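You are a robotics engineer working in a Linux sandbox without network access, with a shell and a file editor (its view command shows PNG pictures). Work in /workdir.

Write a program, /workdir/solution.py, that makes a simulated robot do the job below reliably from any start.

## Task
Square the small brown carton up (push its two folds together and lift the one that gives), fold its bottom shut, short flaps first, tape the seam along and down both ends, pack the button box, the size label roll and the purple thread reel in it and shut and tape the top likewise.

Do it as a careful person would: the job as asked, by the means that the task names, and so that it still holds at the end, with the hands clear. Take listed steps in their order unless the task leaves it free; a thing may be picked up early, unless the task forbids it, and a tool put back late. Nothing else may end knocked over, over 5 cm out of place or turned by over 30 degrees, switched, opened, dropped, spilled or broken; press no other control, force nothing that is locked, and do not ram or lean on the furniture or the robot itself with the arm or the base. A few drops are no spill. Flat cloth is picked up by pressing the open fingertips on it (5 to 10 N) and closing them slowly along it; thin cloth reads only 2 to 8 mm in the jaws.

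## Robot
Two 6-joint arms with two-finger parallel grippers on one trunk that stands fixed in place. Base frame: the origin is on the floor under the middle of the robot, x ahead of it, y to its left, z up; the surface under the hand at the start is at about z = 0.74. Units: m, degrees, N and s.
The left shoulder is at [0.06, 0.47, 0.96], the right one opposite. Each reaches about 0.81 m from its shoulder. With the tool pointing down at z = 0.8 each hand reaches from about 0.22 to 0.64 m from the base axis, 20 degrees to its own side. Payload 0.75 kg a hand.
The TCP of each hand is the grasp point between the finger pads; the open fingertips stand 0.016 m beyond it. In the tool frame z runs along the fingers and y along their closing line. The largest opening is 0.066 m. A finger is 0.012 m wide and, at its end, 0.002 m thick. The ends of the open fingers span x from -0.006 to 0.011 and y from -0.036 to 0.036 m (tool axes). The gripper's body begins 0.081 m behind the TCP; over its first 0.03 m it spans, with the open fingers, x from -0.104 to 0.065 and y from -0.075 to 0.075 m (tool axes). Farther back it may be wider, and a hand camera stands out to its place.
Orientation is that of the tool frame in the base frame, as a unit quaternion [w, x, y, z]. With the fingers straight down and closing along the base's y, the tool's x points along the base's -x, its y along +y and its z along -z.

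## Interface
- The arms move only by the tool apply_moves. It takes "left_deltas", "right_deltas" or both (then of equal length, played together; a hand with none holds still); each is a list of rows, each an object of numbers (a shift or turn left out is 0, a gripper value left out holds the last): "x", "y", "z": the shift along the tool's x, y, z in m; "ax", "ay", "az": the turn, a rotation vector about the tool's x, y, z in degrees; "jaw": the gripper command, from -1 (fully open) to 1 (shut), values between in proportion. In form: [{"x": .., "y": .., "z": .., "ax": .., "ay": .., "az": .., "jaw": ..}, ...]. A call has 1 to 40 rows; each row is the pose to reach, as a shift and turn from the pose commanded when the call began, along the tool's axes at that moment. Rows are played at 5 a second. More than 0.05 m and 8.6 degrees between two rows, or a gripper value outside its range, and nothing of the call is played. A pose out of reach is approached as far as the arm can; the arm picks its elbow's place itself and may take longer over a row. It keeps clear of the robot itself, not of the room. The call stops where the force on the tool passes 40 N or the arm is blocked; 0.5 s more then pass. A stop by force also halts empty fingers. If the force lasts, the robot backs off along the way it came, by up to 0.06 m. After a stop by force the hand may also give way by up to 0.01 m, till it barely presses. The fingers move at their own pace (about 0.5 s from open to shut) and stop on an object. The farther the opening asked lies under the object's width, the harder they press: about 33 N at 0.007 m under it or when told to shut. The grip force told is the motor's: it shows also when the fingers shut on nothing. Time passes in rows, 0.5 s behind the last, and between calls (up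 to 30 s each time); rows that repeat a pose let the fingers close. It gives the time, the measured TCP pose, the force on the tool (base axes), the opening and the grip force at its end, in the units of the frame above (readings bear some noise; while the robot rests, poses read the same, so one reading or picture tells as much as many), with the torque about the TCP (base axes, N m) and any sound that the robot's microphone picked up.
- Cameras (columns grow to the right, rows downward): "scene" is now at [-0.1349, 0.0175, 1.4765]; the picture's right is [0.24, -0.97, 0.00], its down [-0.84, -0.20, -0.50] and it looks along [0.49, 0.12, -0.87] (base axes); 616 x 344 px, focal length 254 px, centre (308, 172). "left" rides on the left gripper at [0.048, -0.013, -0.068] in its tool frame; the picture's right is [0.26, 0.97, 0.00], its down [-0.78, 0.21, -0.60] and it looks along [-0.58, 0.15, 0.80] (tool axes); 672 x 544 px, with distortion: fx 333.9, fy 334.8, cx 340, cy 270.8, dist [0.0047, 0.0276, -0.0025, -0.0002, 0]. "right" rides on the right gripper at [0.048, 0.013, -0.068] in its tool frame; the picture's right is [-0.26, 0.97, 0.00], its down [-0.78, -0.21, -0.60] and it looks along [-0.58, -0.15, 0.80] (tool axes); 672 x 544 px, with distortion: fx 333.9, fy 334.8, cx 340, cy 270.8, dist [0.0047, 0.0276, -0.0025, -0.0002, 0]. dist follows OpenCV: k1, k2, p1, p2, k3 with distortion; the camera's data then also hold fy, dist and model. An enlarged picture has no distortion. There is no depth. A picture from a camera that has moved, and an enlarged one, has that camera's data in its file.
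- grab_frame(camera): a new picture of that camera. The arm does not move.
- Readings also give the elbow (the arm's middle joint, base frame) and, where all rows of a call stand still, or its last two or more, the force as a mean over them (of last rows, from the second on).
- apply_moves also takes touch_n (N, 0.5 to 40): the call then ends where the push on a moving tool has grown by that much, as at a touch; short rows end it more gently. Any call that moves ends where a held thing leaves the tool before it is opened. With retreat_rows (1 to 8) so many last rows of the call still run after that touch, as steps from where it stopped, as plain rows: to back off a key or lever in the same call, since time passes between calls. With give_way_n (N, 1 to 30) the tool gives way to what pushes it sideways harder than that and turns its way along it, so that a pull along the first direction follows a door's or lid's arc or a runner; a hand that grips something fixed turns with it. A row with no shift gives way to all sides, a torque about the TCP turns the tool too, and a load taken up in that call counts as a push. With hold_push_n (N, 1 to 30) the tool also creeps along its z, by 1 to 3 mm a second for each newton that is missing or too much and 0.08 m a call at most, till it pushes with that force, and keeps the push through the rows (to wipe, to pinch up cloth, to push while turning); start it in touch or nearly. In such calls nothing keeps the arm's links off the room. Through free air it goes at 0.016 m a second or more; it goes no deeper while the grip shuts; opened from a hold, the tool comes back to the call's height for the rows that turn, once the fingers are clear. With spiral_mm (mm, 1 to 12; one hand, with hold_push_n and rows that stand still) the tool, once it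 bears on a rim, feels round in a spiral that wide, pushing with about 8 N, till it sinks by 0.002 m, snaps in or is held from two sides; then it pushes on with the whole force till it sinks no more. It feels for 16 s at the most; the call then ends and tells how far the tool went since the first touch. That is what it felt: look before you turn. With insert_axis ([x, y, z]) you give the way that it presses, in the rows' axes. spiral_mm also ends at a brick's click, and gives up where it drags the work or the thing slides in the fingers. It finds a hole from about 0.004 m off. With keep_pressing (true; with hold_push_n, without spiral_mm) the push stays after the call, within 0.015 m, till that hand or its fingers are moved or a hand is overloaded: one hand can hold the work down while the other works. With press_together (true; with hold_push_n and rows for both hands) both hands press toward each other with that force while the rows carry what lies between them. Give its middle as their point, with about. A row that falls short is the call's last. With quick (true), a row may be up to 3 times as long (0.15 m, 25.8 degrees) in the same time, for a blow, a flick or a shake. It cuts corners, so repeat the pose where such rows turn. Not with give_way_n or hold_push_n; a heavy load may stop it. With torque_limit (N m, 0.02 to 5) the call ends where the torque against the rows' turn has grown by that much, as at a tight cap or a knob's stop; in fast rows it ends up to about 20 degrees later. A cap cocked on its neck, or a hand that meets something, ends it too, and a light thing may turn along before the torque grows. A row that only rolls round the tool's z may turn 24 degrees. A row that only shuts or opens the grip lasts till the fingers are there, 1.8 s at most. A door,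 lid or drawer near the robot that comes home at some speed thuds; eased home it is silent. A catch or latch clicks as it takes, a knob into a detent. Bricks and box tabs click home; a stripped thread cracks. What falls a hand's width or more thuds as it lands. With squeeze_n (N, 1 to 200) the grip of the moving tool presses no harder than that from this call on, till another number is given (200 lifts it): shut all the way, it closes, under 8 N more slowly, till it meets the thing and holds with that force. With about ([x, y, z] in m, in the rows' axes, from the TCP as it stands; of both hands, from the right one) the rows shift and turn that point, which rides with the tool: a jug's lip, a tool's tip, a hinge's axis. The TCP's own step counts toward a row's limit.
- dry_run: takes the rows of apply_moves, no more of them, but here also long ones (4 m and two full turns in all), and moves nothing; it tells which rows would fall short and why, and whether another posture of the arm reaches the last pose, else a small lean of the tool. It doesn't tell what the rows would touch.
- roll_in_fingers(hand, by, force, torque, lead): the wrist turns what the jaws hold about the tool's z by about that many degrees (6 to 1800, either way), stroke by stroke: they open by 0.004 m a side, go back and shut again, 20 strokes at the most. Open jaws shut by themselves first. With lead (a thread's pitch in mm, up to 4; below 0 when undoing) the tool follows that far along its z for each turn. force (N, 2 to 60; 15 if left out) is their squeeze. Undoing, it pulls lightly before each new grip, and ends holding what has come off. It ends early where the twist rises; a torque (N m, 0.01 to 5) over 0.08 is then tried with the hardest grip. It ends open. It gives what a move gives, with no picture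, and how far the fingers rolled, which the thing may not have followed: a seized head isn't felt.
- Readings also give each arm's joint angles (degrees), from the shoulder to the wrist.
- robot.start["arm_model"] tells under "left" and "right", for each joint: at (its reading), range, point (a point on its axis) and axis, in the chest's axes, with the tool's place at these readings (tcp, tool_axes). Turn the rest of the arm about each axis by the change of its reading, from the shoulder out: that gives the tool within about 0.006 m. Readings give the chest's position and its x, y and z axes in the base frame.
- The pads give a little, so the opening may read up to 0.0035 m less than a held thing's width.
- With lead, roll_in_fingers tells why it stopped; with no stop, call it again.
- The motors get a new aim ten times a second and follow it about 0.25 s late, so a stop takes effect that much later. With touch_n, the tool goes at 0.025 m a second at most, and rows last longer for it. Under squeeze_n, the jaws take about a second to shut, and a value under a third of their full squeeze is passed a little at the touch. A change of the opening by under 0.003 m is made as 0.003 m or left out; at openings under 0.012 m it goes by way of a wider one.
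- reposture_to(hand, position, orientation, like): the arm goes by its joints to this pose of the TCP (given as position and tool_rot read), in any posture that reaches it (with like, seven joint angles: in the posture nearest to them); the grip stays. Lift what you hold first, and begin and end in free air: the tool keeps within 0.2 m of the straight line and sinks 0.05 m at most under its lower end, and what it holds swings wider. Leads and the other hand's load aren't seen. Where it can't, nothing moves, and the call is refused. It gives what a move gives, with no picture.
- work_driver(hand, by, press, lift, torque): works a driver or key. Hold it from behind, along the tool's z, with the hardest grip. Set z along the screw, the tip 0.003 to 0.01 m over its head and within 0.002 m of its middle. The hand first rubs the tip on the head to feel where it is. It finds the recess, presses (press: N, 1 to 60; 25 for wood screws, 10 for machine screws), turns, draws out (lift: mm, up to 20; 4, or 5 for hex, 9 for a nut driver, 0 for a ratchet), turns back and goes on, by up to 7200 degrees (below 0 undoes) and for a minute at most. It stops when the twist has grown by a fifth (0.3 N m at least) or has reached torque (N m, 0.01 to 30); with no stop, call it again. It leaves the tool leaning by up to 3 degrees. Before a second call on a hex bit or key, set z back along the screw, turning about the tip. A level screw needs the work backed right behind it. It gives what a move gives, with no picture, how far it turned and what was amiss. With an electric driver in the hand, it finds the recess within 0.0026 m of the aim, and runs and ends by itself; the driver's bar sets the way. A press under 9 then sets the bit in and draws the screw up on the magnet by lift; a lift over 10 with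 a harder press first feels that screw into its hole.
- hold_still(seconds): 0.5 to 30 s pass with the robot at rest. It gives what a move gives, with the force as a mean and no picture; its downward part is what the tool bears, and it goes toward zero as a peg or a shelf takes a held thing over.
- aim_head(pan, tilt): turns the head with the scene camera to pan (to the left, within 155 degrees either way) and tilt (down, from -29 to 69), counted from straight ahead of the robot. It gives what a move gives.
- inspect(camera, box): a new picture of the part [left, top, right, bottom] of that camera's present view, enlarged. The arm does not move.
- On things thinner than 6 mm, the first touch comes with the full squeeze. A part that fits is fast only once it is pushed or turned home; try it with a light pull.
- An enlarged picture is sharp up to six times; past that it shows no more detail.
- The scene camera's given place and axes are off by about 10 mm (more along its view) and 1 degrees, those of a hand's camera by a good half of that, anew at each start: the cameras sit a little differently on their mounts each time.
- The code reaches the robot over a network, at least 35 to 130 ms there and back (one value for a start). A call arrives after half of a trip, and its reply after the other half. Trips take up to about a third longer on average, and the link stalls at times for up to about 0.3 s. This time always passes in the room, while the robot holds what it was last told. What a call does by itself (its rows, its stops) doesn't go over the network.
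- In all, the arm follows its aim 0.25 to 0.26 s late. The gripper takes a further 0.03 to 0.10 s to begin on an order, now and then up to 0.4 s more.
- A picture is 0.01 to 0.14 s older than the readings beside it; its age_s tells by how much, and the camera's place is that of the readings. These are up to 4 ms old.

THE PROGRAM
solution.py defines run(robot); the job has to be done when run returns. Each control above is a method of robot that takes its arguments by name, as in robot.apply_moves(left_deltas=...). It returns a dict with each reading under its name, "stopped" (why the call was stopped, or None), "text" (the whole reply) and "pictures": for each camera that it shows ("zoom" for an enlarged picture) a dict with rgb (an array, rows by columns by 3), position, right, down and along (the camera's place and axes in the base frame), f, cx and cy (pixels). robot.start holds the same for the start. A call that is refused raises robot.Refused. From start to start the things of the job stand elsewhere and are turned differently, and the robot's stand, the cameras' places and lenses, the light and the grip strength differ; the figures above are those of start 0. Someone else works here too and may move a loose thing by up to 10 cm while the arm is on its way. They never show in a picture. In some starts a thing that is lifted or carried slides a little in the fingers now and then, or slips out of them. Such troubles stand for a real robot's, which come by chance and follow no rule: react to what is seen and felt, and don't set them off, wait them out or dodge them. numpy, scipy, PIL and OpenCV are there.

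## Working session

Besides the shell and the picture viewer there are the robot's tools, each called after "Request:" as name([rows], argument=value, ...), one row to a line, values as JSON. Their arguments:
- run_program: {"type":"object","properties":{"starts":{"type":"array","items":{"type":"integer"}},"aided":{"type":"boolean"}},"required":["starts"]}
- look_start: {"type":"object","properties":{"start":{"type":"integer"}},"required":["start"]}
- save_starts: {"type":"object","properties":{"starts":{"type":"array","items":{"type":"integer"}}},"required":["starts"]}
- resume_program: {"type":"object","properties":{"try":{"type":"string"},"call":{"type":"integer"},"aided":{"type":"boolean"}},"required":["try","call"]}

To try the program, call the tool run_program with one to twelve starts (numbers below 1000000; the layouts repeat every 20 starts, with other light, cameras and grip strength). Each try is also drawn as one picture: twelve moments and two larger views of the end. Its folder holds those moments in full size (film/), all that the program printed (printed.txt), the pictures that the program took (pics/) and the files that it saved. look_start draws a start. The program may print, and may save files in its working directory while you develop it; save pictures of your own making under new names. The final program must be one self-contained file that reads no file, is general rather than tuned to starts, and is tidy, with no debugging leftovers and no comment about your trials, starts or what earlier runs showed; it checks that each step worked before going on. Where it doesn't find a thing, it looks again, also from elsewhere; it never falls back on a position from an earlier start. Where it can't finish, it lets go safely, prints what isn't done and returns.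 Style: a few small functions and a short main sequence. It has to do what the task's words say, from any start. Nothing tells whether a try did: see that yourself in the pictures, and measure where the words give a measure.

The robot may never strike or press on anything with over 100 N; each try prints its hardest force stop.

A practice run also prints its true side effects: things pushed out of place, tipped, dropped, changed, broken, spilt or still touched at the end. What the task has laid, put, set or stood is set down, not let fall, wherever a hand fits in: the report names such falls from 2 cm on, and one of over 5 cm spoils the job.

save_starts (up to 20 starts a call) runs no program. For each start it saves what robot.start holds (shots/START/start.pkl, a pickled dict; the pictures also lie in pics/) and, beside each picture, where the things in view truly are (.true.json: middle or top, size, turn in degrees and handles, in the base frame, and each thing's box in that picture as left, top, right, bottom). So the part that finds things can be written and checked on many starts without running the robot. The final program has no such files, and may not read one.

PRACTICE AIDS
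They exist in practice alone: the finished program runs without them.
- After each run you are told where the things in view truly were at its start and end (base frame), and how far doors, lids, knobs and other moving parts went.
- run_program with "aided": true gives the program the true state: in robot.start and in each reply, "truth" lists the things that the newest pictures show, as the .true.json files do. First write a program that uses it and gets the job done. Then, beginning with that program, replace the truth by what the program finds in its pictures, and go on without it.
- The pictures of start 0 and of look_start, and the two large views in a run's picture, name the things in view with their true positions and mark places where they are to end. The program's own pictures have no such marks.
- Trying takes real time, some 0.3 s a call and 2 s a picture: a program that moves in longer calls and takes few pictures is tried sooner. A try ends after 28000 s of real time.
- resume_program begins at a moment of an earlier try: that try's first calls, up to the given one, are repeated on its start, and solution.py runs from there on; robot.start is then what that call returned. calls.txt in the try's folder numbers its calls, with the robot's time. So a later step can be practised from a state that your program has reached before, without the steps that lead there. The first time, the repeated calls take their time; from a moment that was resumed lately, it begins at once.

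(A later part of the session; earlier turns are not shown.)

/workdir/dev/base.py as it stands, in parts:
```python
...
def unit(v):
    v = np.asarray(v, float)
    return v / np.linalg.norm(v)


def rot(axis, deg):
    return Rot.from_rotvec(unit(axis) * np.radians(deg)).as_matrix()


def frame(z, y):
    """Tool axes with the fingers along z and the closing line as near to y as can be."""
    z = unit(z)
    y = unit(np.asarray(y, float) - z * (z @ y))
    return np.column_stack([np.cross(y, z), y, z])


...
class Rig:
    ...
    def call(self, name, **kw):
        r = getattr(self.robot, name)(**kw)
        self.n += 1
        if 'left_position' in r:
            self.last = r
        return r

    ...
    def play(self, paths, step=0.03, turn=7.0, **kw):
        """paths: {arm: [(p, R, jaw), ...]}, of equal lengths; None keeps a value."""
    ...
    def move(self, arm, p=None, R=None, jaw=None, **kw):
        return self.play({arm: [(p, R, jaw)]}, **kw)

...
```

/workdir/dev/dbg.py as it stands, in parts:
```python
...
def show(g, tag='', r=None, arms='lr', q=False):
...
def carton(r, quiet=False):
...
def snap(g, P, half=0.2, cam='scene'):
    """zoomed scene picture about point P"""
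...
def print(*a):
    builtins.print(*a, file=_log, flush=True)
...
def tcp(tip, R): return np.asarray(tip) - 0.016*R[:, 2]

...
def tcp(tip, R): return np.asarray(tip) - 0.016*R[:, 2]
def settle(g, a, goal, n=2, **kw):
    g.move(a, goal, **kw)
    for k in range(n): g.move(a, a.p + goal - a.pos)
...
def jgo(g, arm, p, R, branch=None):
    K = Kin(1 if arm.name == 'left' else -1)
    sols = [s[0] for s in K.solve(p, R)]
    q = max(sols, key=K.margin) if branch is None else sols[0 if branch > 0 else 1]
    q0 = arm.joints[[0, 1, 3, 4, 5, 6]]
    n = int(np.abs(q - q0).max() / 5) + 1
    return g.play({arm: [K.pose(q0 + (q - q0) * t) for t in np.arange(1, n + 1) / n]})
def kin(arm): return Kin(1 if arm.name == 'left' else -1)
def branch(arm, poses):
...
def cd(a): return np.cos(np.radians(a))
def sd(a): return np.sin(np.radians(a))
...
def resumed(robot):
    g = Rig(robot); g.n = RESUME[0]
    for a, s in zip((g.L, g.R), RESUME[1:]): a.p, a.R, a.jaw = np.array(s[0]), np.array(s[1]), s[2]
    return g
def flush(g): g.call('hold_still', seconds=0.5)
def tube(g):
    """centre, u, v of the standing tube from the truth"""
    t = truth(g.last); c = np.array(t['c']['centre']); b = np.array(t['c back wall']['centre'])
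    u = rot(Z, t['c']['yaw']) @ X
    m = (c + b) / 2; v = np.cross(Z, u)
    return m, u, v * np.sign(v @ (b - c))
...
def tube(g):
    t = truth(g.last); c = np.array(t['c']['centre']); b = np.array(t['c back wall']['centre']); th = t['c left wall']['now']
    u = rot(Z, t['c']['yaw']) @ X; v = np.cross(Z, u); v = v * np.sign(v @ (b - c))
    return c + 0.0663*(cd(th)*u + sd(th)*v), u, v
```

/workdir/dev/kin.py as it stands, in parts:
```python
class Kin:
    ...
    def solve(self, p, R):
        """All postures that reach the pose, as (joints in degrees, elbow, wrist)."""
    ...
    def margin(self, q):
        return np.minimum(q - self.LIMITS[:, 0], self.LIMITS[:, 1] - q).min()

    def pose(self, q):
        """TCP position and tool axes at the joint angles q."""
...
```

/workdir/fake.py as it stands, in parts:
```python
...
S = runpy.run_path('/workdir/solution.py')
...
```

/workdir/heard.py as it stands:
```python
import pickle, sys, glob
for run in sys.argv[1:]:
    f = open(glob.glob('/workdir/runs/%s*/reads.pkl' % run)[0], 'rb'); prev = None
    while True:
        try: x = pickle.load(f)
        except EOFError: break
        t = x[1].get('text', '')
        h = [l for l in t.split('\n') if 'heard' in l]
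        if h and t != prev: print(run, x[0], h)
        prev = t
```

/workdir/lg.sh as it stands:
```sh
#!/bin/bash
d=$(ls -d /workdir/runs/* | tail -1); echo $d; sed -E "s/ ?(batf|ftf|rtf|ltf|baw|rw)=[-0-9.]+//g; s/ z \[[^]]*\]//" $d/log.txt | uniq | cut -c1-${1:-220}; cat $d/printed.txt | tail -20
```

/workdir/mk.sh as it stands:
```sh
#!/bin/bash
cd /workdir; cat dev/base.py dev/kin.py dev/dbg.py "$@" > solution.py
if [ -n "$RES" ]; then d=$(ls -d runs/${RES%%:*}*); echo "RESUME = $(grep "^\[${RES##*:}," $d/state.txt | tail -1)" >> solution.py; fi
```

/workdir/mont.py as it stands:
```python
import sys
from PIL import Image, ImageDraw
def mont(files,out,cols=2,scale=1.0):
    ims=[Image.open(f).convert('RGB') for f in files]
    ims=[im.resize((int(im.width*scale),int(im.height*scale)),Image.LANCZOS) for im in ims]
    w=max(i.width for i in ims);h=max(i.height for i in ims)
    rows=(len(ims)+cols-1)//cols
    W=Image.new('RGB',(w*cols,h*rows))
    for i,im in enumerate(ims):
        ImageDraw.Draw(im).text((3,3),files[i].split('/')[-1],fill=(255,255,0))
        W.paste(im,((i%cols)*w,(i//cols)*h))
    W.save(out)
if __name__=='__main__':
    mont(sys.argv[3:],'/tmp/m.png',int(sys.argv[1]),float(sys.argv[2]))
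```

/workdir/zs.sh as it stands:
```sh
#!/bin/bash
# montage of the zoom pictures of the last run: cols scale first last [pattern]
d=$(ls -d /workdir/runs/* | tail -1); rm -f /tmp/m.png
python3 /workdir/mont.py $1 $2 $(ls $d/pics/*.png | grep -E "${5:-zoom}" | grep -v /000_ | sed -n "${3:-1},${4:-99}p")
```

```bash
cd /workdir; ./lg.sh 200 | cut -c1-130; d=$(ls -d runs/* | tail -1); python3 mont.py 2 0.8 $(ls $d/pics/*zoom.png | tail -2 | head -1) $(ls $d/pics/*right.png | tail -1)
```

```text
/workdir/runs/043_start6
     carton [0.353, -0.225, 0.854] yaw -8.0 tilt 90;babof=88.4 fbof=90.4 lbof=92.7 lw=87.2
#261 edge |L 338 -101 918 e 2 -6 29 F -2 1 12 w66 r -3 -1 0 |R 134 -142 1059 e -1 -2 -4 F 0 1 2 w21
     carton [0.353, -0.226, 0.854] yaw -8.0 tilt 90;babof=88.5 fbof=90.4 lbof=92.7 lw=87.2 rbof=90.1
     roller read [-109  -20   12] true [-105    1    9] pitch 38 []
#267 hold |L 400 -171 918 e 2 -8 53 F -7 10 18 w65 r -5 -1 0
#268 over |L 400 -171 918 e 2 -8 53 F -6 9 19 w65 r -5 -1 0 |R 126 -141 1046 e 2 -2 -5 F 1 1 -1 w21
     carton [0.354, -0.238, 0.853] yaw -8.0 tilt 90;babof=88.8 fbof=90.3 lbof=92.7 lw=87.2 rbof=90.0
     roller read [-115  -11    3] true [-112   10   -2] pitch 37 []
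#270 corner |L 401 -171 918 e 3 -8 52 F -5 8 19 w66 r -5 -1 0 |R 121 -135 1032 e -16 6 5 F -11 1 6 w21 r 1 -1 3
    heard: rip
     carton [0.354, -0.238, 0.853] yaw -8.0 tilt 90;babof=88.9 fbof=90.3 lbof=92.7 lw=87.2 rbof=90.0
     roller read [-112    6   -3] true [-112   10   -9] pitch 34 []
#272 down |L 406 -170 918 e 7 -7 53 F -5 6 18 w66 r -5 -1 1 |R 122 -132 1026 e -20 10 12 F -14 2 12 w21 r 1 -2 5
     carton [0.359, -0.238, 0.853] yaw -8.0 tilt 90;babof=88.9 fbof=90.4 lbof=92.7 lw=87.2 rbof=90.0
     roller read [-114   15   -6] true [-112   12  -10] pitch 32 []
#274 down |L 408 -169 918 e 9 -6 53 F -4 6 18 w66 r -5 -1 1 |R 135 -140 993 e -8 2 -1 F -7 1 2 w22
    heard: rip
     carton [0.363, -0.237, 0.853] yaw -7.0 tilt 90;babof=89.0 fbof=90.4 lbof=92.7 lw=87.2 rbof=90.0
     roller read [-109   -3  -46] true [-114  -11  -57] pitch 37 []
#276 off |L 408 -169 918 e 9 -6 53 F -3 6 19 w66 r -5 -1 1 |R 117 -143 986 e 4 -6 -8 F 4 -5 -4 w22
     carton [0.363, -0.237, 0.853] yaw -7.0 tilt 90;babof=89.0 fbof=90.4 lbof=92.7 lw=87.2 rbof=90.0
     roller read [-123  -14  -49] true [-129  -19  -61] pitch 37 []
#278 on |L 408 -169 918 e 9 -6 53 F -4 6 17 w66 r -5 -1 1 |R 135 -142 984 e 0 -1 -7 F -3 8 -6 w22
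     carton [0.363, -0.237, 0.853] yaw -7.0 tilt 90;babof=89.0 fbof=90.4 lbof=92.7 lw=87.2 rbof=90.1
     roller read [-131  -10  -73] true [-136  -17  -83] pitch 46 []
#280 tilt |L 408 -169 918 e 9 -6 53 F -3 5 18 w66 r -5 -1 1 |R 170 -150 998 e -2 -5 -13 F -2 1 -9 w22
     carton [0.363, -0.237, 0.853] yaw -7.0 tilt 90;babof=89.0 fbof=90.4 lbof=92.7 lw=87.2 rbof=90.2
     roller read [-132  -17  -80] true [-138  -20  -89] pitch 59 []
#282 tilt |L 408 -169 918 e 10 -6 52 F 0 2 17 w66 r -5 -1 1 |R 192 -147 1020 e -14 4 -3 F -9 -1 0 w22
     carton [0.363, -0.237, 0.853] yaw -7.0 tilt 90;babof=89.1 fbof=90.4 lbof=92.7 lw=87.2 rbof=90.3
     roller read [-150   -3  -70] true [-154   -9  -78] pitch 71 []
#284 away |L 408 -169 918 e 9 -6 53 F 0 1 17 w66 r -5 -1 1 |R 139 -143 1130 e -1 -2 -15 F -1 0 -9 w21
    heard: snap
     carton [0.363, -0.237, 0.853] yaw -7.0 tilt 90;babof=89.2 fbof=90.4 lbof=92.7 lw=87.2 rbof=90.6
     roller read [-176  -14   48] true [-180  -14   41] pitch 62 []
#286 aside |R 286 -345 1167 e -4 -4 -9 F -4 1 -9 w21
     carton [0.363, -0.231, 0.854] yaw -7.0 tilt 90;babof=89.2 fbof=90.4 lbof=92.7 lw=87.2 rbof=90.6
#292 above |R 484 -483 811 e -1 -1 -2 F -1 0 0 w21 q -7 18 132 128 13 39
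     carton [0.363, -0.231, 0.854] yaw -7.0 tilt 90;babof=89.2 fbof=90.4 lbof=92.7 lw=87.2 rbof=90.6
      red tape gun [0.526, -0.454, 0.811] 11.0 3 [0.774, 0.848] [[0.438, -0.489, 0.815]]
#294 down |R 484 -481 767 e 0 1 4 F -8 -1 9 w21
      red tape gun [0.526, -0.451, 0.769] 11.0 0 [0.74, 0.798] [[0.437, -0.486, 0.769]]
      red tape gun [0.526, -0.451, 0.769] 11.0 0 [0.74, 0.798] [[0.438, -0.486, 0.769]]
```

View /tmp/m.png

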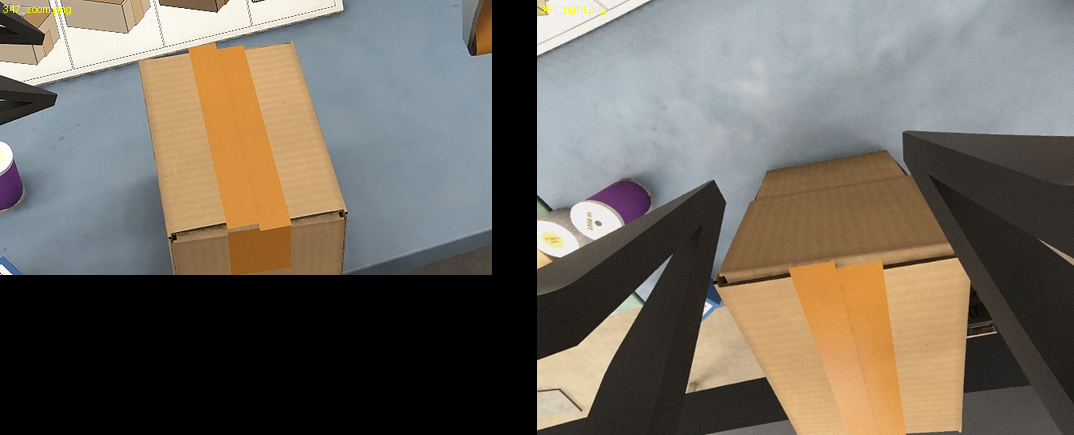

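```bash
cd /workdir
tail -2 runs/043*/calls.txt; cat > dev/e29.py <<'EOF'

def run(robot):
    g = resumed(robot)
    g.move(g.R, g.R.p + [-0.05, -0.2, 0.03])
    P = [0.38, -0.17, 0.86]; snap(g, P, 0.3)
    m, u, v = tube(g); N = {g.L: -v, g.R: v}
    c0 = m - 0.022*Z
    def at(a, c, roll, gap, pitch=42):
        n = N[a]; b = pitch*cd(roll)
        R = frame(cd(b)*n - sd(b)*Z, np.cross(n, Z)); R = R if R[2, 0] > 0 else R @ rot(Z, 180)
        R = rot(v, roll) @ R
        return tcp(c - (0.068 + gap + 0.006*abs(sd(b)))*n, R), R, -1
    best = None
    for s in (1, -1):
        for a in N: print(s, a.name, branch(a, [at(a, c0 + 0.1*sd(abs(r))*Z, r, 0) for r in np.linspace(0, 180*s, 19)]))
    s = SIGN
    for a in N:
        b = branch(a, [at(a, c0 + 0.1*sd(abs(r))*Z, r, 0) for r in np.linspace(0, 180*s, 19)])
        p, R, _ = at(a, c0, 0, 0.03); g.move(a, jaw=-1); jgo(g, a, p + 0.14*Z - 0.02*N[a], R, b); settle(g, a, p, 1, step=0.015)
    off = {a: a.p - at(a, c0, 0, 0.03)[0] for a in N}
    def go(tag, *pts, **kw):
        g.play({a: [(at(a, *x)[0] + off[a], at(a, *x)[1]) for x in pts] for a in N}, **kw); show(g, tag, q=True); snap(g, P, 0.3)
    go('squeeze', (c0, 0, -0.02), step=0.004)
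    c1 = c0 + 0.09*Z + 0.03*X
    go('lift', (c1, 0, -0.02), step=0.01)
    go('roll', *[(c1, r, -0.02) for r in np.linspace(0, 90*s, 19)])
    go('roll', *[(c1, r, -0.02) for r in np.linspace(90*s, 180*s, 19)])
    c2 = np.array([0.43, -0.15, 0.8135])
    go('down', (c2 + 0.03*Z, 180*s, -0.02), (c2 - 0.004*Z, 180*s, -0.02), step=0.006)
    go('free', (c2, 180*s, 0.03), step=0.005)
    g.play({a: [(a.p + 0.14*Z, None, 1)] for a in N}); snap(g, P, 0.3)
    flush(g)
SIGN = 1
EOF
RES=043:303 ./mk.sh dev/e29.py && python3 fake.py 043 303 v | grep -v '^#\|carton'
```

```text
303 618.9 s apply_moves
304 620.0 s hold_still
call +17 left rows 19: (5, 'reach') 6 [ 0.412 -0.102  0.922]
ok 27 calls
branches [-100.   12.]
1 left -1
branches [-49.  18.]
1 right -1
branches [ 12. -90.]
-1 left 1
branches [  28. -141.]
-1 right 1
branches [-100.   12.]
branches [-49.  18.]
```

```bash
cd /workdir && sed -i 's/^SIGN = 1/SIGN = -1/' dev/e29.py && RES=043:303 ./mk.sh dev/e29.py && python3 fake.py 043 303 v | grep -v 'carton'
```

```text
call +20 left rows 19: (8, 'limit [ 42.  72.  21.  73.  76. -35.]') 6 [ 0.412 -0.102  0.933]
ok 28 calls
branches [-100.   12.]
1 left -1
branches [-49.  18.]
1 right -1
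branches [ 12. -90.]
-1 left 1
branches [  28. -141.]
-1 right 1
branches [ 12. -90.]
branches [  28. -141.]
#317 squeeze |L 382 -102 843 e 0 0 0 F 2 -2 -1 w66 q 51 51 63 54 41 100 |R 366 -229 843 e 0 0 0 F -11 -8 -4 w66 q 18 17 131 82 43 45
#319 lift |L 412 -102 933 e 0 0 0 F 2 -2 -1 w66 q 49 49 49 43 54 114 |R 396 -229 933 e 0 0 0 F -11 -8 -4 w66 q 16 7 121 63 50 71
#321 roll |L 412 -102 922 e 0 0 0 F 2 -2 -1 w66 q 45 55 68 113 59 -39 |R 396 -229 922 e 0 0 0 F -11 -8 -4 w66 q 8 28 128 104 84 -67
#323 roll |L 412 -102 933 e 0 0 0 F 2 -2 -1 w66 q 49 49 49 43 54 -66 |R 396 -229 933 e 0 0 0 F -11 -8 -4 w66 q 16 7 121 63 50 -109
#325 down |L 438 -87 820 e 0 0 0 F 2 -2 -1 w66 q 46 60 51 52 48 -80 |R 422 -213 820 e 0 0 0 F -11 -8 -4 w66 q 18 27 118 79 43 -131
#327 free |L 444 -37 824 e 0 0 0 F 2 -2 -1 w66 q 42 52 65 57 47 -90 |R 416 -263 824 e 0 0 0 F -11 -8 -4 w66 q 10 24 122 75 47 -134
```

```bash
cd /workdir && sed -i 's/c1 = c0 + 0.09\*Z + 0.03\*X/c1 = np.array([0.39, -0.10, 0.96])/; s/go(.lift., (c1, 0, -0.02)/go("lift", (c0 + 0.09*Z, 0, -0.02), (c1, 0, -0.02)/; s/(c2 + 0.03\*Z, 180/(c2 + 0.09*Z, 180/' dev/e29.py && RES=043:303 ./mk.sh dev/e29.py && python3 fake.py 043 303
```

```text
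ok 28 calls
```

Request:
resume_program(try="043_start6", call=303, aided=true)

```text
start 6: the program ran to its end; ended at 678 s after 28 calls; force stops 2, the hardest at 40 N; side effects: none; picture: runs/044_start6/film.png
truly, at the start (base frame, m): small brown carton middle [0.477, -0.115, 0.742], turned -90.0 degrees; button box middle [0.369, 0.05, 0.756], turned -152.0 degrees; small brown carton inside top [0.435, -0.115, 0.808], turned -90.0 degrees; size label roll middle [0.498, 0.131, 0.755], turned 73.0 degrees; purple thread reel middle [0.507, 0.04, 0.769], turned -40.0 degrees; small brown carton left bottom flap middle [0.4, -0.085, 0.748], turned to 0.0 degrees (shut 90.0, open 0.0); small brown carton front bottom flap middle [0.396, -0.115, 0.742], turned to 0.0 degrees (shut 90.0, open 0.0); small brown carton back bottom flap middle [0.396, -0.245, 0.75], turned to 0.0 degrees (shut 90.0, open 0.0); green thumb knob middle [0.449, 0.21, 0.757], turned -90.0 degrees; small brown carton left wall middle [0.477, -0.085, 0.748], turned to 2.0 degrees (shut 90.0, open 0.0); blue thumb knob middle [0.501, 0.21, 0.757], turned -90.0 degrees; tension spring middle [0.449, 0.26, 0.757], turned -90.0 degrees; small brown carton back wall middle [0.477, -0.245, 0.75], turned to 178.0 degrees (shut 90.0, open 0.0); tension spring middle [0.501, 0.26, 0.757], turned -90.0 degrees; yellow thumb knob middle [0.553, 0.21, 0.757], turned -90.0 degrees; spring peg board middle [0.527, 0.235, 0.747], turned -90.0 degrees
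truly, at the end (base frame, m): small brown carton middle [0.507, -0.239, 0.854], turned 2.0 degrees; button box middle [0.369, 0.05, 0.756], turned -152.0 degrees; small brown carton inside top [0.504, -0.173, 0.896], turned 2.0 degrees; size label roll middle [0.498, 0.131, 0.755], turned 73.0 degrees; purple thread reel middle [0.507, 0.04, 0.769], turned -40.0 degrees; small brown carton back bottom flap middle [0.509, -0.139, 0.903], turned to 89.1 degrees (shut 90.0, open 0.0); small brown carton left bottom flap middle [0.444, -0.177, 0.897], turned to 92.9 degrees (shut 90.0, open 0.0); small brown carton back wall middle [0.508, -0.106, 0.854], turned to 92.8 degrees (shut 90.0, open 0.0); small brown carton left wall middle [0.41, -0.176, 0.854], turned to 87.2 degrees (shut 90.0, open 0.0); small brown carton front bottom flap middle [0.505, -0.206, 0.902], turned to 90.4 degrees (shut 90.0, open 0.0); small brown carton back top flap middle [0.508, -0.106, 0.773], turned to 0.6 degrees (shut 90.0, open 0.0); small brown carton left top flap middle [0.41, -0.176, 0.777], turned to 0.0 degrees (shut 90.0, open 0.0); small brown carton front top flap middle [0.507, -0.237, 0.773], turned to 3.4 degrees (shut 90.0, open 0.0); carton leaflet middle [0.736, -0.16, 0.873], turned -90.0 degrees; green thumb knob middle [0.449, 0.21, 0.757], turned -90.0 degrees; blue thumb knob middle [0.501, 0.21, 0.757], turned -90.0 degrees
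truly, parts that move: small brown carton left bottom flap turns from 90 (shut) to 0 (open) degrees: 0 at the start, 0 to 99.5 on the way, 92.9 at the end; small brown carton front bottom flap turns from 90 (shut) to 0 (open) degrees: 0 at the start, 0 to 90.4 on the way, 90.4 at the end; small brown carton back bottom flap turns from 90 (shut) to 0 (open) degrees: 0 at the start, 0 to 89.2 on the way, 89.1 at the end; small brown carton left wall turns from 90 (shut) to 0 (open) degrees: 2 at the start, 2 to 87.2 on the way, 87.2 at the end; small brown carton back wall turns from 90 (shut) to 0 (open) degrees: 178 at the start, 92.8 to 178 on the way, 92.8 at the end; small brown carton left top flap turns from 90 (shut) to 0 (open) degrees: 0 at the start, 0 to 0 on the way, 0 at the end; small brown carton right bottom flap turns from 90 (shut) to 0 (open) degrees: 90.6 at the start, 90.5 to 90.6 on the way, 90.5 at the end; small brown carton back top flap turns from 90 (shut) to 0 (open) degrees: 1.4 at the start, -0.8 to 1.4 on the way, 0.6 at the end
```

```bash
cd /workdir; ./lg.sh 200 | grep -v branch; ./zs.sh 4 0.45
```

```text
/workdir/runs/044_start6
     carton [0.363, -0.231, 0.854] yaw -7.0 tilt 90;babof=89.2 fbof=90.4 lbof=92.7 lw=87.2 rbof=90.6
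1 left -1
1 right -1
-1 left 1
-1 right 1
#317 squeeze |L 408 -80 832 e 26 24 -5 F -9 24 3 w66 q 48 52 64 54 41 98 |R 369 -249 834 e 7 -20 -4 F -8 -18 2 w65 q 15 17 133 83 42 42
     carton [0.363, -0.231, 0.854] yaw -8.0 tilt 90;babof=89.2 fbof=90.4 lbof=92.7 lw=87.2 rbof=90.6
#319 lift |L 396 -39 957 e -2 -1 -9 F 11 -12 -1 w66 q 46 35 71 49 52 105 |R 377 -166 965 e -1 -4 -1 F -6 -5 0 w65 q 28 4 117 60 45 84
     carton [0.36, -0.228, 0.854] yaw -14.0 tilt 90;babof=89.1 fbof=90.4 lbof=92.6 lw=87.2 rbof=90.5
#321 roll |L 394 -38 958 e -3 0 3 F -7 5 4 w66 q 41 41 88 114 65 -44 |R 374 -158 967 e -4 5 12 F -8 -2 15 w63 q 21 20 129 115 78 -62
     carton [0.412, -0.219, 0.854] yaw -7.0 tilt 90;babof=89.1 fbof=90.4 lbof=92.6 lw=87.2 rbof=90.5
#323 roll |L 399 -37 958 e 2 2 -8 F 11 -10 -2 w66 q 45 35 71 48 52 -74 |R 380 -164 963 e 2 -1 -3 F 8 3 -2 w65 q 28 5 116 59 45 -94
     carton [0.483, -0.227, 0.854] yaw 3.0 tilt 90;babof=89.1 fbof=90.4 lbof=92.6 lw=87.2
STOP stopped in row 23 (right hand): the force on the tool passed its limit at 40 N (the readin
#325 down |L 436 -89 877 e 0 0 0 F 1 -1 -2 w66 q 46 55 49 48 52 -74 |R 422 -192 922 e 0 0 0 F -2 0 1 w65 q 19 14 116 74 48 -118
     carton [0.484, -0.242, 0.853] yaw 3.0 tilt 90;babof=89.1 fbof=90.4 lbof=98.7 lw=87.2
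STOP stopped in row 14 (right hand): the force on the tool passed its limit at 40 N (the readin
#327 free |L 436 -67 843 e 0 0 0 F -6 6 0 w66 q 44 54 57 53 49 -82 |R 422 -202 922 e 0 0 0 F -3 -2 1 w65 q 17 14 118 78 50 -125
     carton [0.483, -0.24, 0.854] yaw 1.0 tilt 90;babof=89.1 fbof=90.4 lbof=92.9 lw=87.2
     carton [0.507, -0.239, 0.854] yaw 2.0 tilt 90;babof=89.1 fbof=90.4 lbof=92.9 lw=87.2
```

View /tmp/m.png

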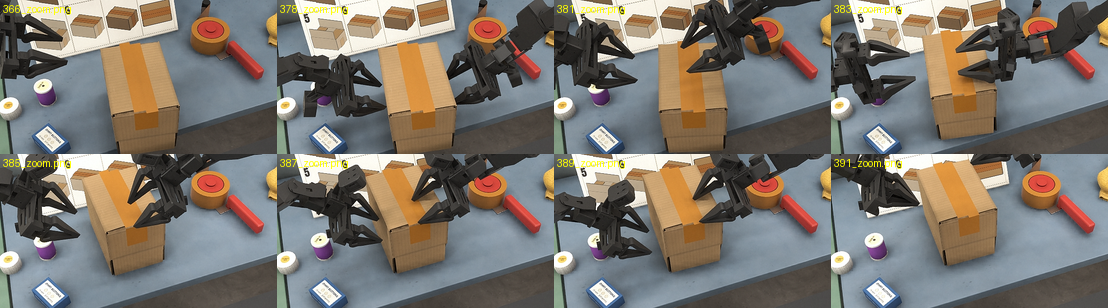

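```bash
cd /workdir && ./zs.sh 2 0.9 2 3; python3 heard.py 044; tail -18 runs/044*/calls.txt | tr '\n' ';'
```

```text
314 646.4 s apply_moves;315 649.0 s apply_moves;316 649.8 s apply_moves;317 653.0 s apply_moves;318 653.1 s inspect;319 657.2 s apply_moves;320 657.3 s inspect;321 661.7 s apply_moves;322 661.8 s inspect;323 666.2 s apply_moves;324 666.3 s inspect;325 671.5 s apply_moves;326 671.6 s inspect;327 674.9 s apply_moves;328 675.0 s inspect;329 676.6 s apply_moves;330 676.7 s inspect;331 677.8 s hold_still;
```

View /tmp/m.png

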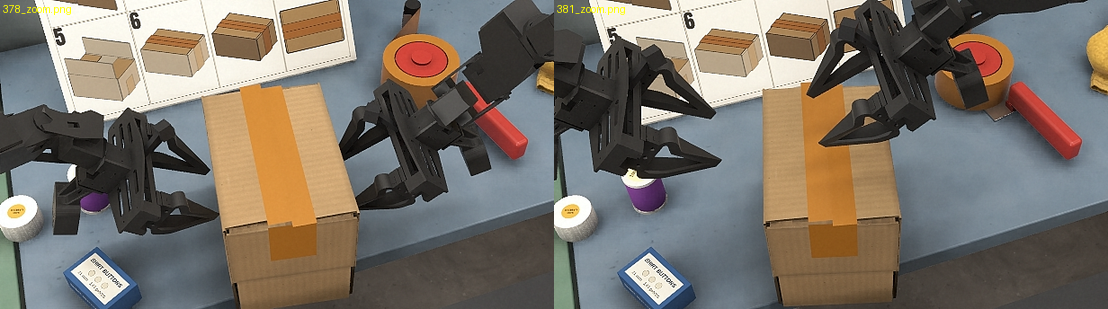

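```bash
cd /workdir && cat > dev/e30.py <<'EOF'

def run(robot):
    g = resumed(robot)
    P = [0.38, -0.17, 0.86]; snap(g, P, 0.3)
    m, u, v = tube(g); N = {g.L: -v, g.R: v}
    for k in range(5):
        g.play({a: [(a.p + 0.008*N[a],)] for a in N}, step=0.004)
        if k > 1: show(g, 'in'); carton(g.last)
    for k in range(8):
        g.play({a: [(a.p + 0.01*Z + (0.002*N[a] if k < 4 else 0),)] for a in N}, step=0.004); show(g, 'up'); snap(g, P, 0.22)
    flush(g)
EOF
RES=044:316 ./mk.sh dev/e30.py && python3 fake.py 044 316
```

```text
ok 24 calls
```

Request:
resume_program(try="044_start6", call=316, aided=true)

```text
start 6: the program ran to its end; ended at 667 s after 24 calls; force stops 0; side effects: parcel is still touched; parcel back is still touched; picture: runs/045_start6/film.png
truly, at the start (base frame, m): small brown carton middle [0.477, -0.115, 0.742], turned -90.0 degrees; button box middle [0.369, 0.05, 0.756], turned -152.0 degrees; small brown carton inside top [0.435, -0.115, 0.808], turned -90.0 degrees; size label roll middle [0.498, 0.131, 0.755], turned 73.0 degrees; purple thread reel middle [0.507, 0.04, 0.769], turned -40.0 degrees; small brown carton left bottom flap middle [0.4, -0.085, 0.748], turned to 0.0 degrees (shut 90.0, open 0.0); small brown carton front bottom flap middle [0.396, -0.115, 0.742], turned to 0.0 degrees (shut 90.0, open 0.0); small brown carton back bottom flap middle [0.396, -0.245, 0.75], turned to 0.0 degrees (shut 90.0, open 0.0); green thumb knob middle [0.449, 0.21, 0.757], turned -90.0 degrees; small brown carton left wall middle [0.477, -0.085, 0.748], turned to 2.0 degrees (shut 90.0, open 0.0); blue thumb knob middle [0.501, 0.21, 0.757], turned -90.0 degrees; tension spring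 middle [0.449, 0.26, 0.757], turned -90.0 degrees; small brown carton back wall middle [0.477, -0.245, 0.75], turned to 178.0 degrees (shut 90.0, open 0.0); tension spring middle [0.501, 0.26, 0.757], turned -90.0 degrees; yellow thumb knob middle [0.553, 0.21, 0.757], turned -90.0 degrees; spring peg board middle [0.527, 0.235, 0.747], turned -90.0 degrees
truly, at the end (base frame, m): small brown carton middle [0.362, -0.231, 0.861], turned -8.0 degrees; button box middle [0.369, 0.05, 0.756], turned -152.0 degrees; small brown carton inside top [0.372, -0.163, 0.9], turned -8.0 degrees; size label roll middle [0.498, 0.131, 0.755], turned 73.0 degrees; purple thread reel middle [0.507, 0.04, 0.769], turned -40.0 degrees; small brown carton back wall middle [0.386, -0.1, 0.854], turned to 92.9 degrees (shut 90.0, open 0.0); small brown carton front bottom flap middle [0.367, -0.196, 0.907], turned to 90.4 degrees (shut 90.0, open 0.0); small brown carton back bottom flap middle [0.382, -0.13, 0.904], turned to 89.1 degrees (shut 90.0, open 0.0); small brown carton right bottom flap middle [0.438, -0.17, 0.901], turned to 90.3 degrees (shut 90.0, open 0.0); small brown carton left bottom flap middle [0.311, -0.156, 0.9], turned to 92.6 degrees (shut 90.0, open 0.0); small brown carton right wall middle [0.47, -0.178, 0.858], turned to 87.2 degrees (shut 90.0, open 0.0); small brown carton front top flap middle [0.362, -0.235, 0.78], turned to 1.0 degrees (shut 90.0, open 0.0); small brown carton left wall middle [0.278, -0.152, 0.858], turned to 87.2 degrees (shut 90.0, open 0.0); small brown carton left top flap middle [0.278, -0.157, 0.78], turned to 0.0 degrees (shut 90.0, open 0.0); red tape gun middle [0.526, -0.451, 0.769], turned 11.0 degrees; green thumb knob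 middle [0.449, 0.21, 0.757], turned -90.0 degrees
truly, parts that move: small brown carton left bottom flap turns from 90 (shut) to 0 (open) degrees: 0 at the start, 0 to 92.7 on the way, 92.6 at the end; small brown carton front bottom flap turns from 90 (shut) to 0 (open) degrees: 0 at the start, 0 to 90.4 on the way, 90.4 at the end; small brown carton back bottom flap turns from 90 (shut) to 0 (open) degrees: 0 at the start, 0 to 89.2 on the way, 89.1 at the end; small brown carton left wall turns from 90 (shut) to 0 (open) degrees: 2 at the start, 2 to 87.2 on the way, 87.2 at the end; small brown carton back wall turns from 90 (shut) to 0 (open) degrees: 178 at the start, 92.8 to 178 on the way, 92.9 at the end; small brown carton right bottom flap turns from 90 (shut) to 0 (open) degrees: 90.6 at the start, 90.3 to 90.6 on the way, 90.3 at the end; small brown carton right wall turns from 90 (shut) to 0 (open) degrees: 87.2 at the start, 87.2 to 87.2 on the way, 87.2 at the end; small brown carton right top flap turns from 90 (shut) to 0 (open) degrees: -0.9 at the start, -0.9 to -0.9 on the way, -0.9 at the end
```

```bash
cd /workdir; ./lg.sh 200 | sed 's/;.*//' | grep -v branch; ./zs.sh 3 0.6 2 7
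```

```text
/workdir/runs/045_start6
     carton [0.363, -0.231, 0.854] yaw -7.0 tilt 90
#321 in |L 385 -76 841 e 0 2 4 F -9 10 4 w66 |R 359 -256 841 e 0 -2 3 F -5 -2 3 w65
     carton [0.363, -0.231, 0.854] yaw -7.0 tilt 90
#322 in |L 388 -81 840 e 4 5 2 F -9 13 2 w66 |R 361 -251 840 e 1 -5 2 F -6 -6 3 w65
     carton [0.364, -0.234, 0.854] yaw -7.0 tilt 90
#323 in |L 395 -81 836 e 12 13 -2 F -10 18 2 w66 |R 364 -250 837 e 3 -12 -1 F -7 -11 4 w65
     carton [0.364, -0.233, 0.854] yaw -7.0 tilt 90
#324 up |L 396 -80 837 e 13 16 -11 F -5 13 -1 w66 |R 364 -250 840 e 3 -14 -8 F -1 -10 -8 w65
     carton [0.364, -0.233, 0.854] yaw -7.0 tilt 90
#326 up |L 397 -80 839 e 14 18 -18 F -2 12 -5 w66 |R 366 -250 850 e 4 -15 -8 F -2 -10 -7 w65
     carton [0.363, -0.232, 0.854] yaw -7.0 tilt 90
#328 up |L 399 -79 842 e 17 21 -25 F 1 8 -7 w66 r 2 1 1 |R 367 -248 859 e 5 -16 -9 F -3 -11 -6 w65
     carton [0.363, -0.23, 0.86] yaw -7.0 tilt 93
#330 up |L 401 -80 852 e 19 22 -26 F 1 10 -8 w66 r 2 1 1 |R 367 -248 870 e 5 -17 -8 F -2 -12 -6 w65
     carton [0.363, -0.23, 0.862] yaw -8.0 tilt 93
#332 up |L 402 -79 862 e 20 23 -26 F 1 9 -6 w66 r 2 1 1 |R 367 -248 879 e 5 -17 -9 F -2 -12 -6 w65
     carton [0.363, -0.23, 0.861] yaw -8.0 tilt 93
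#334 up |L 404 -79 871 e 22 23 -27 F 2 12 -7 w66 r 2 1 1 |R 368 -248 888 e 6 -17 -10 F -2 -13 -6 w65
     carton [0.363, -0.231, 0.862] yaw -8.0 tilt 93
#336 up |L 404 -79 882 e 22 23 -26 F 2 11 -7 w66 r 2 1 1 |R 368 -248 898 e 6 -17 -10 F -3 -12 -6 w65
     carton [0.362, -0.231, 0.861] yaw -8.0 tilt 93
#338 up |L 404 -79 892 e 23 23 -26 F 2 10 -8 w66 r 2 1 2 |R 367 -247 908 e 5 -17 -10 F -2 -12 -6 w65
     carton [0.362, -0.231, 0.861] yaw -8.0 tilt 93
```

View /tmp/m.png

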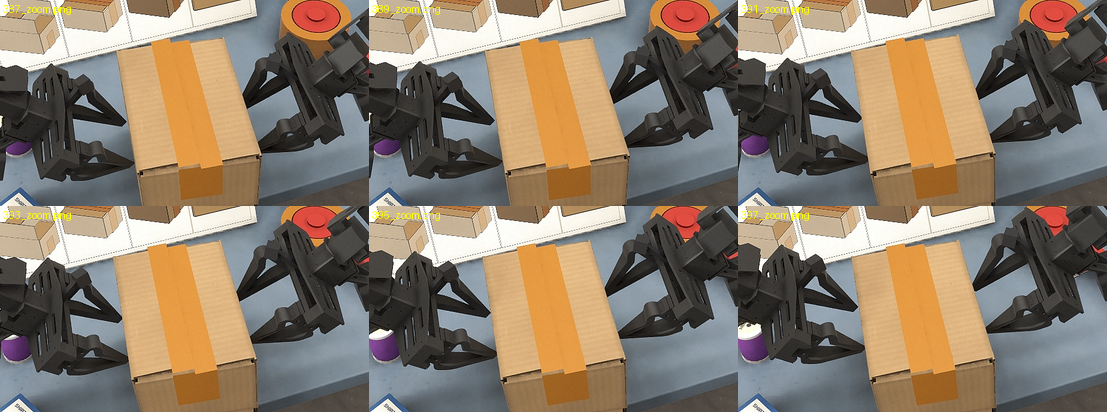

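```bash
cd /workdir; cat > dev/e30.py <<'EOF'

def run(robot):
    g = resumed(robot)
    P = [0.38, -0.17, 0.86]; snap(g, P, 0.3)
    g.play({a: [(a.p + 0.12*Z,)] for a in (g.L, g.R)})
    def trial(tag, pose, sq=0.015):
        m, u, v = tube(g); N = {g.L: -v, g.R: v}
        for a in N:
            p, R, j = pose(m, N[a]); p = p - 0.02*N[a]
            best = max((R, R @ rot(Z, 180)), key=lambda R: max(kin(a).margin(s[0]) for s in kin(a).solve(p, R)) - 500*(R[2, 0] > 0.3))
            g.move(a, jaw=j); jgo(g, a, p + 0.1*Z, best); settle(g, a, p, 1, step=0.015)
        g.play({a: [(a.p + (0.02 + sq)*N[a],)] for a in N}, step=0.004); show(g, tag + ' squeeze'); snap(g, P, 0.22)
        g.play({a: [(a.p + 0.055*Z,)] for a in N}, step=0.005); show(g, 'lift'); snap(g, P, 0.22)
        g.call('hold_still', seconds=3); carton(g.last)
        g.play({a: [(a.p - 0.055*Z,), (a.p - 0.055*Z - 0.04*N[a],), (a.p + 0.06*Z - 0.04*N[a],)] for a in N}, step=0.008); carton(g.last)
    def pad(m, n):
        R = frame(cd(35)*n - sd(35)*Z, Z)
        return tcp(m - 0.068*n + 0.015*Z + 0.033*R[:, 1], R), R, -1
    def ends(m, n):
        R = frame(cd(8)*n - sd(8)*Z, np.cross(n, Z))
        return tcp(m - 0.069*n + 0.005*Z, R), R, 1
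    trial('pad', pad); trial('ends', ends)
    flush(g)
EOF
RES=044:316 ./mk.sh dev/e30.py && python3 fake.py 044 316
```

```text
ok 34 calls
```

Request:
resume_program(try="044_start6", call=316, aided=true)

```text
start 6: the program ran to its end; ended at 735 s after 34 calls; force stops 0; side effects: none; picture: runs/046_start6/film.png
truly, at the start (base frame, m): small brown carton middle [0.477, -0.115, 0.742], turned -90.0 degrees; button box middle [0.369, 0.05, 0.756], turned -152.0 degrees; small brown carton inside top [0.435, -0.115, 0.808], turned -90.0 degrees; size label roll middle [0.498, 0.131, 0.755], turned 73.0 degrees; purple thread reel middle [0.507, 0.04, 0.769], turned -40.0 degrees; small brown carton left bottom flap middle [0.4, -0.085, 0.748], turned to 0.0 degrees (shut 90.0, open 0.0); small brown carton front bottom flap middle [0.396, -0.115, 0.742], turned to 0.0 degrees (shut 90.0, open 0.0); small brown carton back bottom flap middle [0.396, -0.245, 0.75], turned to 0.0 degrees (shut 90.0, open 0.0); green thumb knob middle [0.449, 0.21, 0.757], turned -90.0 degrees; small brown carton left wall middle [0.477, -0.085, 0.748], turned to 2.0 degrees (shut 90.0, open 0.0); blue thumb knob middle [0.501, 0.21, 0.757], turned -90.0 degrees; tension spring middle [0.449, 0.26, 0.757], turned -90.0 degrees; small brown carton back wall middle [0.477, -0.245, 0.75], turned to 178.0 degrees (shut 90.0, open 0.0); tension spring middle [0.501, 0.26, 0.757], turned -90.0 degrees; yellow thumb knob middle [0.553, 0.21, 0.757], turned -90.0 degrees; spring peg board middle [0.527, 0.235, 0.747], turned -90.0 degrees
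truly, at the end (base frame, m): small brown carton middle [0.343, -0.217, 0.854], turned -19.0 degrees; button box middle [0.369, 0.05, 0.756], turned -152.0 degrees; small brown carton inside top [0.365, -0.154, 0.896], turned -19.0 degrees; size label roll middle [0.498, 0.131, 0.755], turned 73.0 degrees; purple thread reel middle [0.507, 0.04, 0.769], turned -40.0 degrees; small brown carton back bottom flap middle [0.383, -0.124, 0.903], turned to 89.0 degrees (shut 90.0, open 0.0); small brown carton front bottom flap middle [0.354, -0.186, 0.902], turned to 90.4 degrees (shut 90.0, open 0.0); small brown carton back wall middle [0.394, -0.093, 0.854], turned to 92.9 degrees (shut 90.0, open 0.0); small brown carton left bottom flap middle [0.308, -0.135, 0.897], turned to 92.5 degrees (shut 90.0, open 0.0); small brown carton right bottom flap middle [0.429, -0.175, 0.898], turned to 90.1 degrees (shut 90.0, open 0.0); small brown carton left wall middle [0.277, -0.122, 0.854], turned to 87.1 degrees (shut 90.0, open 0.0); small brown carton right wall middle [0.46, -0.187, 0.854], turned to 87.1 degrees (shut 90.0, open 0.0); small brown carton back top flap middle [0.393, -0.093, 0.773], turned to 0.7 degrees (shut 90.0, open 0.0); small brown carton front top flap middle [0.343, -0.217, 0.773], turned to 0.1 degrees (shut 90.0, open 0.0); small brown carton left top flap middle [0.277, -0.122, 0.777], turned to 0.0 degrees (shut 90.0, open 0.0); green thumb knob middle [0.449, 0.21, 0.757], turned -90.0 degrees
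truly, parts that move: small brown carton left bottom flap turns from 90 (shut) to 0 (open) degrees: 0 at the start, 0 to 92.7 on the way, 92.5 at the end; small brown carton front bottom flap turns from 90 (shut) to 0 (open) degrees: 0 at the start, 0 to 90.4 on the way, 90.4 at the end; small brown carton back bottom flap turns from 90 (shut) to 0 (open) degrees: 0 at the start, 0 to 89.2 on the way, 89 at the end; small brown carton left wall turns from 90 (shut) to 0 (open) degrees: 2 at the start, 2 to 87.2 on the way, 87.1 at the end; small brown carton back wall turns from 90 (shut) to 0 (open) degrees: 178 at the start, 92.8 to 178 on the way, 92.9 at the end; small brown carton back top flap turns from 90 (shut) to 0 (open) degrees: 1.4 at the start, 0.4 to 1.4 on the way, 0.7 at the end; small brown carton front top flap turns from 90 (shut) to 0 (open) degrees: 1.9 at the start, 0.1 to 1.9 on the way, 0.1 at the end; small brown carton left top flap turns from 90 (shut) to 0 (open) degrees: 0 at the start, 0 to 0 on the way, 0 at the end
```

```bash
cd /workdir; ./lg.sh 200 | sed 's/;.*//' | grep -v branch; ./zs.sh 2 0.7 2 7
```

```text
/workdir/runs/046_start6
     carton [0.363, -0.231, 0.854] yaw -7.0 tilt 90
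#329 pad squeeze |L 395 -105 896 e 19 15 1 F -10 21 3 w66 |R 371 -226 899 e 4 -14 -1 F -8 -13 5 w66
     carton [0.369, -0.233, 0.854] yaw -11.0 tilt 90
#331 lift |L 395 -104 925 e 18 17 -26 F 2 5 -7 w66 r 2 1 2 |R 369 -222 946 e 3 -10 -9 F -2 -7 -6 w66
     carton [0.367, -0.23, 0.901] yaw -11.0 tilt 98
     carton [0.368, -0.23, 0.902] yaw -11.0 tilt 97
     carton [0.36, -0.223, 0.854] yaw -10.0 tilt 90
#344 ends squeeze |L 415 -72 860 e 25 17 2 F -7 17 5 w0 r 0 0 3 |R 366 -237 860 e 5 -8 2 F -9 -11 4 w0
     carton [0.347, -0.212, 0.854] yaw -19.0 tilt 90
#346 lift |L 416 -72 900 e 27 18 -13 F 11 -1 -8 w0 r 0 1 3 |R 368 -236 911 e 6 -7 -3 F 2 -8 -6 w0
     carton [0.345, -0.212, 0.861] yaw -21.0 tilt 93
     carton [0.344, -0.211, 0.861] yaw -21.0 tilt 93
     carton [0.343, -0.217, 0.854] yaw -19.0 tilt 90
```

View /tmp/m.png

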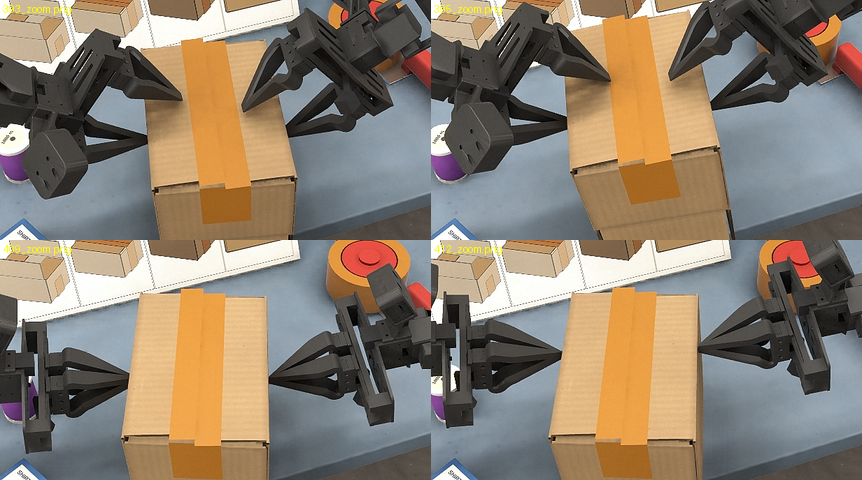

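```bash
cd /workdir; cat > dev/e29.py <<'EOF'

def run(robot):
    g = resumed(robot)
    P = [0.38, -0.17, 0.86]; snap(g, P, 0.3)
    m, u, v = tube(g); S = {g.L: 1, g.R: -1}
    c0 = m - 0.02*Z; d = unit(0.0968*u - 0.068*v); yaw0 = np.degrees(np.arctan2(d[1], d[0]))
    def at(a, c, roll, gap, turn=0, pitch=33):
        n = S[a]*unit(u - v); b = pitch*cd(roll)
        R = frame(cd(b)*n - sd(b)*Z, np.cross(n, Z)); R = R if R[2, 0] > 0 else R @ rot(Z, 180)
        M = rot(Z, turn) @ rot(d, roll)
        return tcp(c + M @ (-S[a]*(0.1183 + gap)*d + (0.033 - 0.006*abs(sd(b)))*n), M @ R), M @ R, -1
    c1 = np.array([0.40, -0.12, 0.96]); tn = -72 - yaw0; c2 = np.array([0.43, -0.15, 0.8115])
    def path(a, s): return [at(a, c0 + 0.14*Z, 0, 0.05), at(a, c0, 0, 0.05), at(a, c0, 0, -0.02)] + [at(a, c1, r, -0.02, tn) for r in np.linspace(0, 180*s, 19)] + [at(a, c2, 180*s, 0.05, tn)]
    for s in (1, -1):
        for a in S: print(s, a.name, branch(a, path(a, s)))
    s = SIGN
    for a in S:
        b = branch(a, path(a, s))
        p, R, _ = at(a, c0, 0, 0.035); g.move(a, jaw=-1); jgo(g, a, p + 0.13*Z, R, b); settle(g, a, p, 1, step=0.015)
    off = {a: a.p - at(a, c0, 0, 0.035)[0] for a in S}
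    def go(tag, *pts, **kw):
        g.play({a: [(at(a, *x)[0] + off[a], at(a, *x)[1]) for x in pts] for a in S}, **kw); show(g, tag, q=True); snap(g, P, 0.3)
    go('squeeze', (c0, 0, -0.018), step=0.004)
    go('lift', (c0 + 0.09*Z, 0, -0.018), (c1, 0, -0.018, tn), step=0.01)
    go('roll', *[(c1, r, -0.018, tn) for r in np.linspace(0, 90*s, 19)])
    go('roll', *[(c1, r, -0.018, tn) for r in np.linspace(90*s, 180*s, 19)])
    go('down', (c2 + 0.09*Z, 180*s, -0.018, tn), (c2 - 0.004*Z, 180*s, -0.018, tn), step=0.006)
    go('free', (c2, 180*s, 0.04, tn), step=0.005)
    g.play({a: [(a.p + 0.14*Z, None, 1)] for a in S}); snap(g, P, 0.3)
    flush(g)
SIGN = -1
EOF
RES=046:349 ./mk.sh dev/e29.py && tail -2 runs/046*/calls.txt && python3 fake.py 046 349 v | grep -v '^#\|carton'
```

```text
349 734.1 s apply_moves
350 735.2 s hold_still
call +14 left rows 18: (9, 'limit [  64.   27.   94.   41.    2. -222.]') 9 [ 0.371 -0.041  0.969]
call +16 left rows 19: (0, 'limit [  50.   25.   91.   68.   28. -264.]') 19 [ 0.374 -0.041  0.963]
call +18 left rows 19: (0, 'limit [  52.   37.  106.  158.   64. -256.]') 19 [ 0.377 -0.039  0.969]
call +20 left rows 29: (0, 'limit [  56.   23.   95.  403.    7. -405.]') 29 [ 0.407 -0.069  0.816]
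call +22 left rows 12: (0, 'limit [  55.   44.   89.  512.   12. -516.]') 12 [ 0.389 -0.014  0.82 ]
call +24 left rows 5: (0, 'limit [  53.   33.  104.  512.   16. -518.]') 5 [ 0.389 -0.014  0.96 ]
ok 26 calls
branches [-146. -102.]
1 left -1
branches [  16. -140.]
1 right 1
branches [-118. -162.]
-1 left 1
branches [-68.  10.]
-1 right -1
branches [-118. -162.]
branches [-68.  10.]
```

```bash
cd /workdir && python3 - <<'EOF'
s=open('dev/e29.py').read()
s=s.replace("R = R if R[2, 0] > 0 else","R = R if R[2, 0] < 0 else").replace("rot(d, roll)","rot(u - v, roll)").replace("tn = -72 - yaw0","tn = -85 - yaw0").replace("c0 = m - 0.02*Z","c0 = m - 0.024*Z").replace("0.8115","0.8155")
s=s.replace("[at(a, c0 + 0.14*Z, 0, 0.05), at(a, c0, 0, 0.05), at(a, c0, 0, -0.02)]","[at(a, c0 + 0.14*Z, 0, 0.05), at(a, c0, 0, 0.05), at(a, c0, 0, -0.02)] + [at(a, c0 + (c1 - c0)*k, 0, -0.02, tn*k) for k in np.linspace(0, 1, 9)]")
open('dev/e29.py','w').write(s)
EOF
RES=046:349 ./mk.sh dev/e29.py && python3 fake.py 046 349 v | grep -v 'carton'
```

```text
ok 26 calls
branches [-124.   18.]
1 left -1
branches [-155.   10.]
1 right -1
branches [-280. -100.]
-1 left -1
branches [ 28. -71.]
-1 right 1
branches [-280. -100.]
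branches [ 28. -71.]
#361 squeeze |L 316 -89 839 e 0 0 0 F 3 -3 -6 w66 q 66 38 96 8 -12 -7 |R 419 -222 839 e 0 0 0 F -1 1 -6 w66 q 13 38 97 57 76 -135
#363 lift |L 390 -36 969 e 0 0 0 F 3 -3 -6 w66 q 45 31 81 64 46 -89 |R 410 -204 969 e 0 0 0 F -1 1 -6 w66 q 16 8 116 71 56 -112
#365 roll |L 407 -38 977 e 0 0 0 F 3 -3 -6 w66 q 40 39 87 113 62 -42 |R 393 -202 943 e 0 0 0 F -1 1 -6 w66 q 12 25 127 105 82 -63
#367 roll |L 424 -39 969 e 0 0 0 F 3 -3 -6 w66 q 42 36 72 61 50 95 |R 376 -201 969 e 0 0 0 F -1 1 -6 w66 q 19 3 123 73 54 66
#369 down |L 454 -69 820 e 0 0 0 F 3 -3 -6 w66 q 42 58 59 70 45 83 |R 406 -231 820 e 0 0 0 F -1 1 -6 w66 q 12 29 123 87 53 34
#371 free |L 469 -13 824 e 0 0 0 F 3 -3 -6 w66 q 37 53 70 73 48 74 |R 391 -287 824 e 0 0 0 F -1 1 -6 w66 q 3 26 128 81 57 31
```

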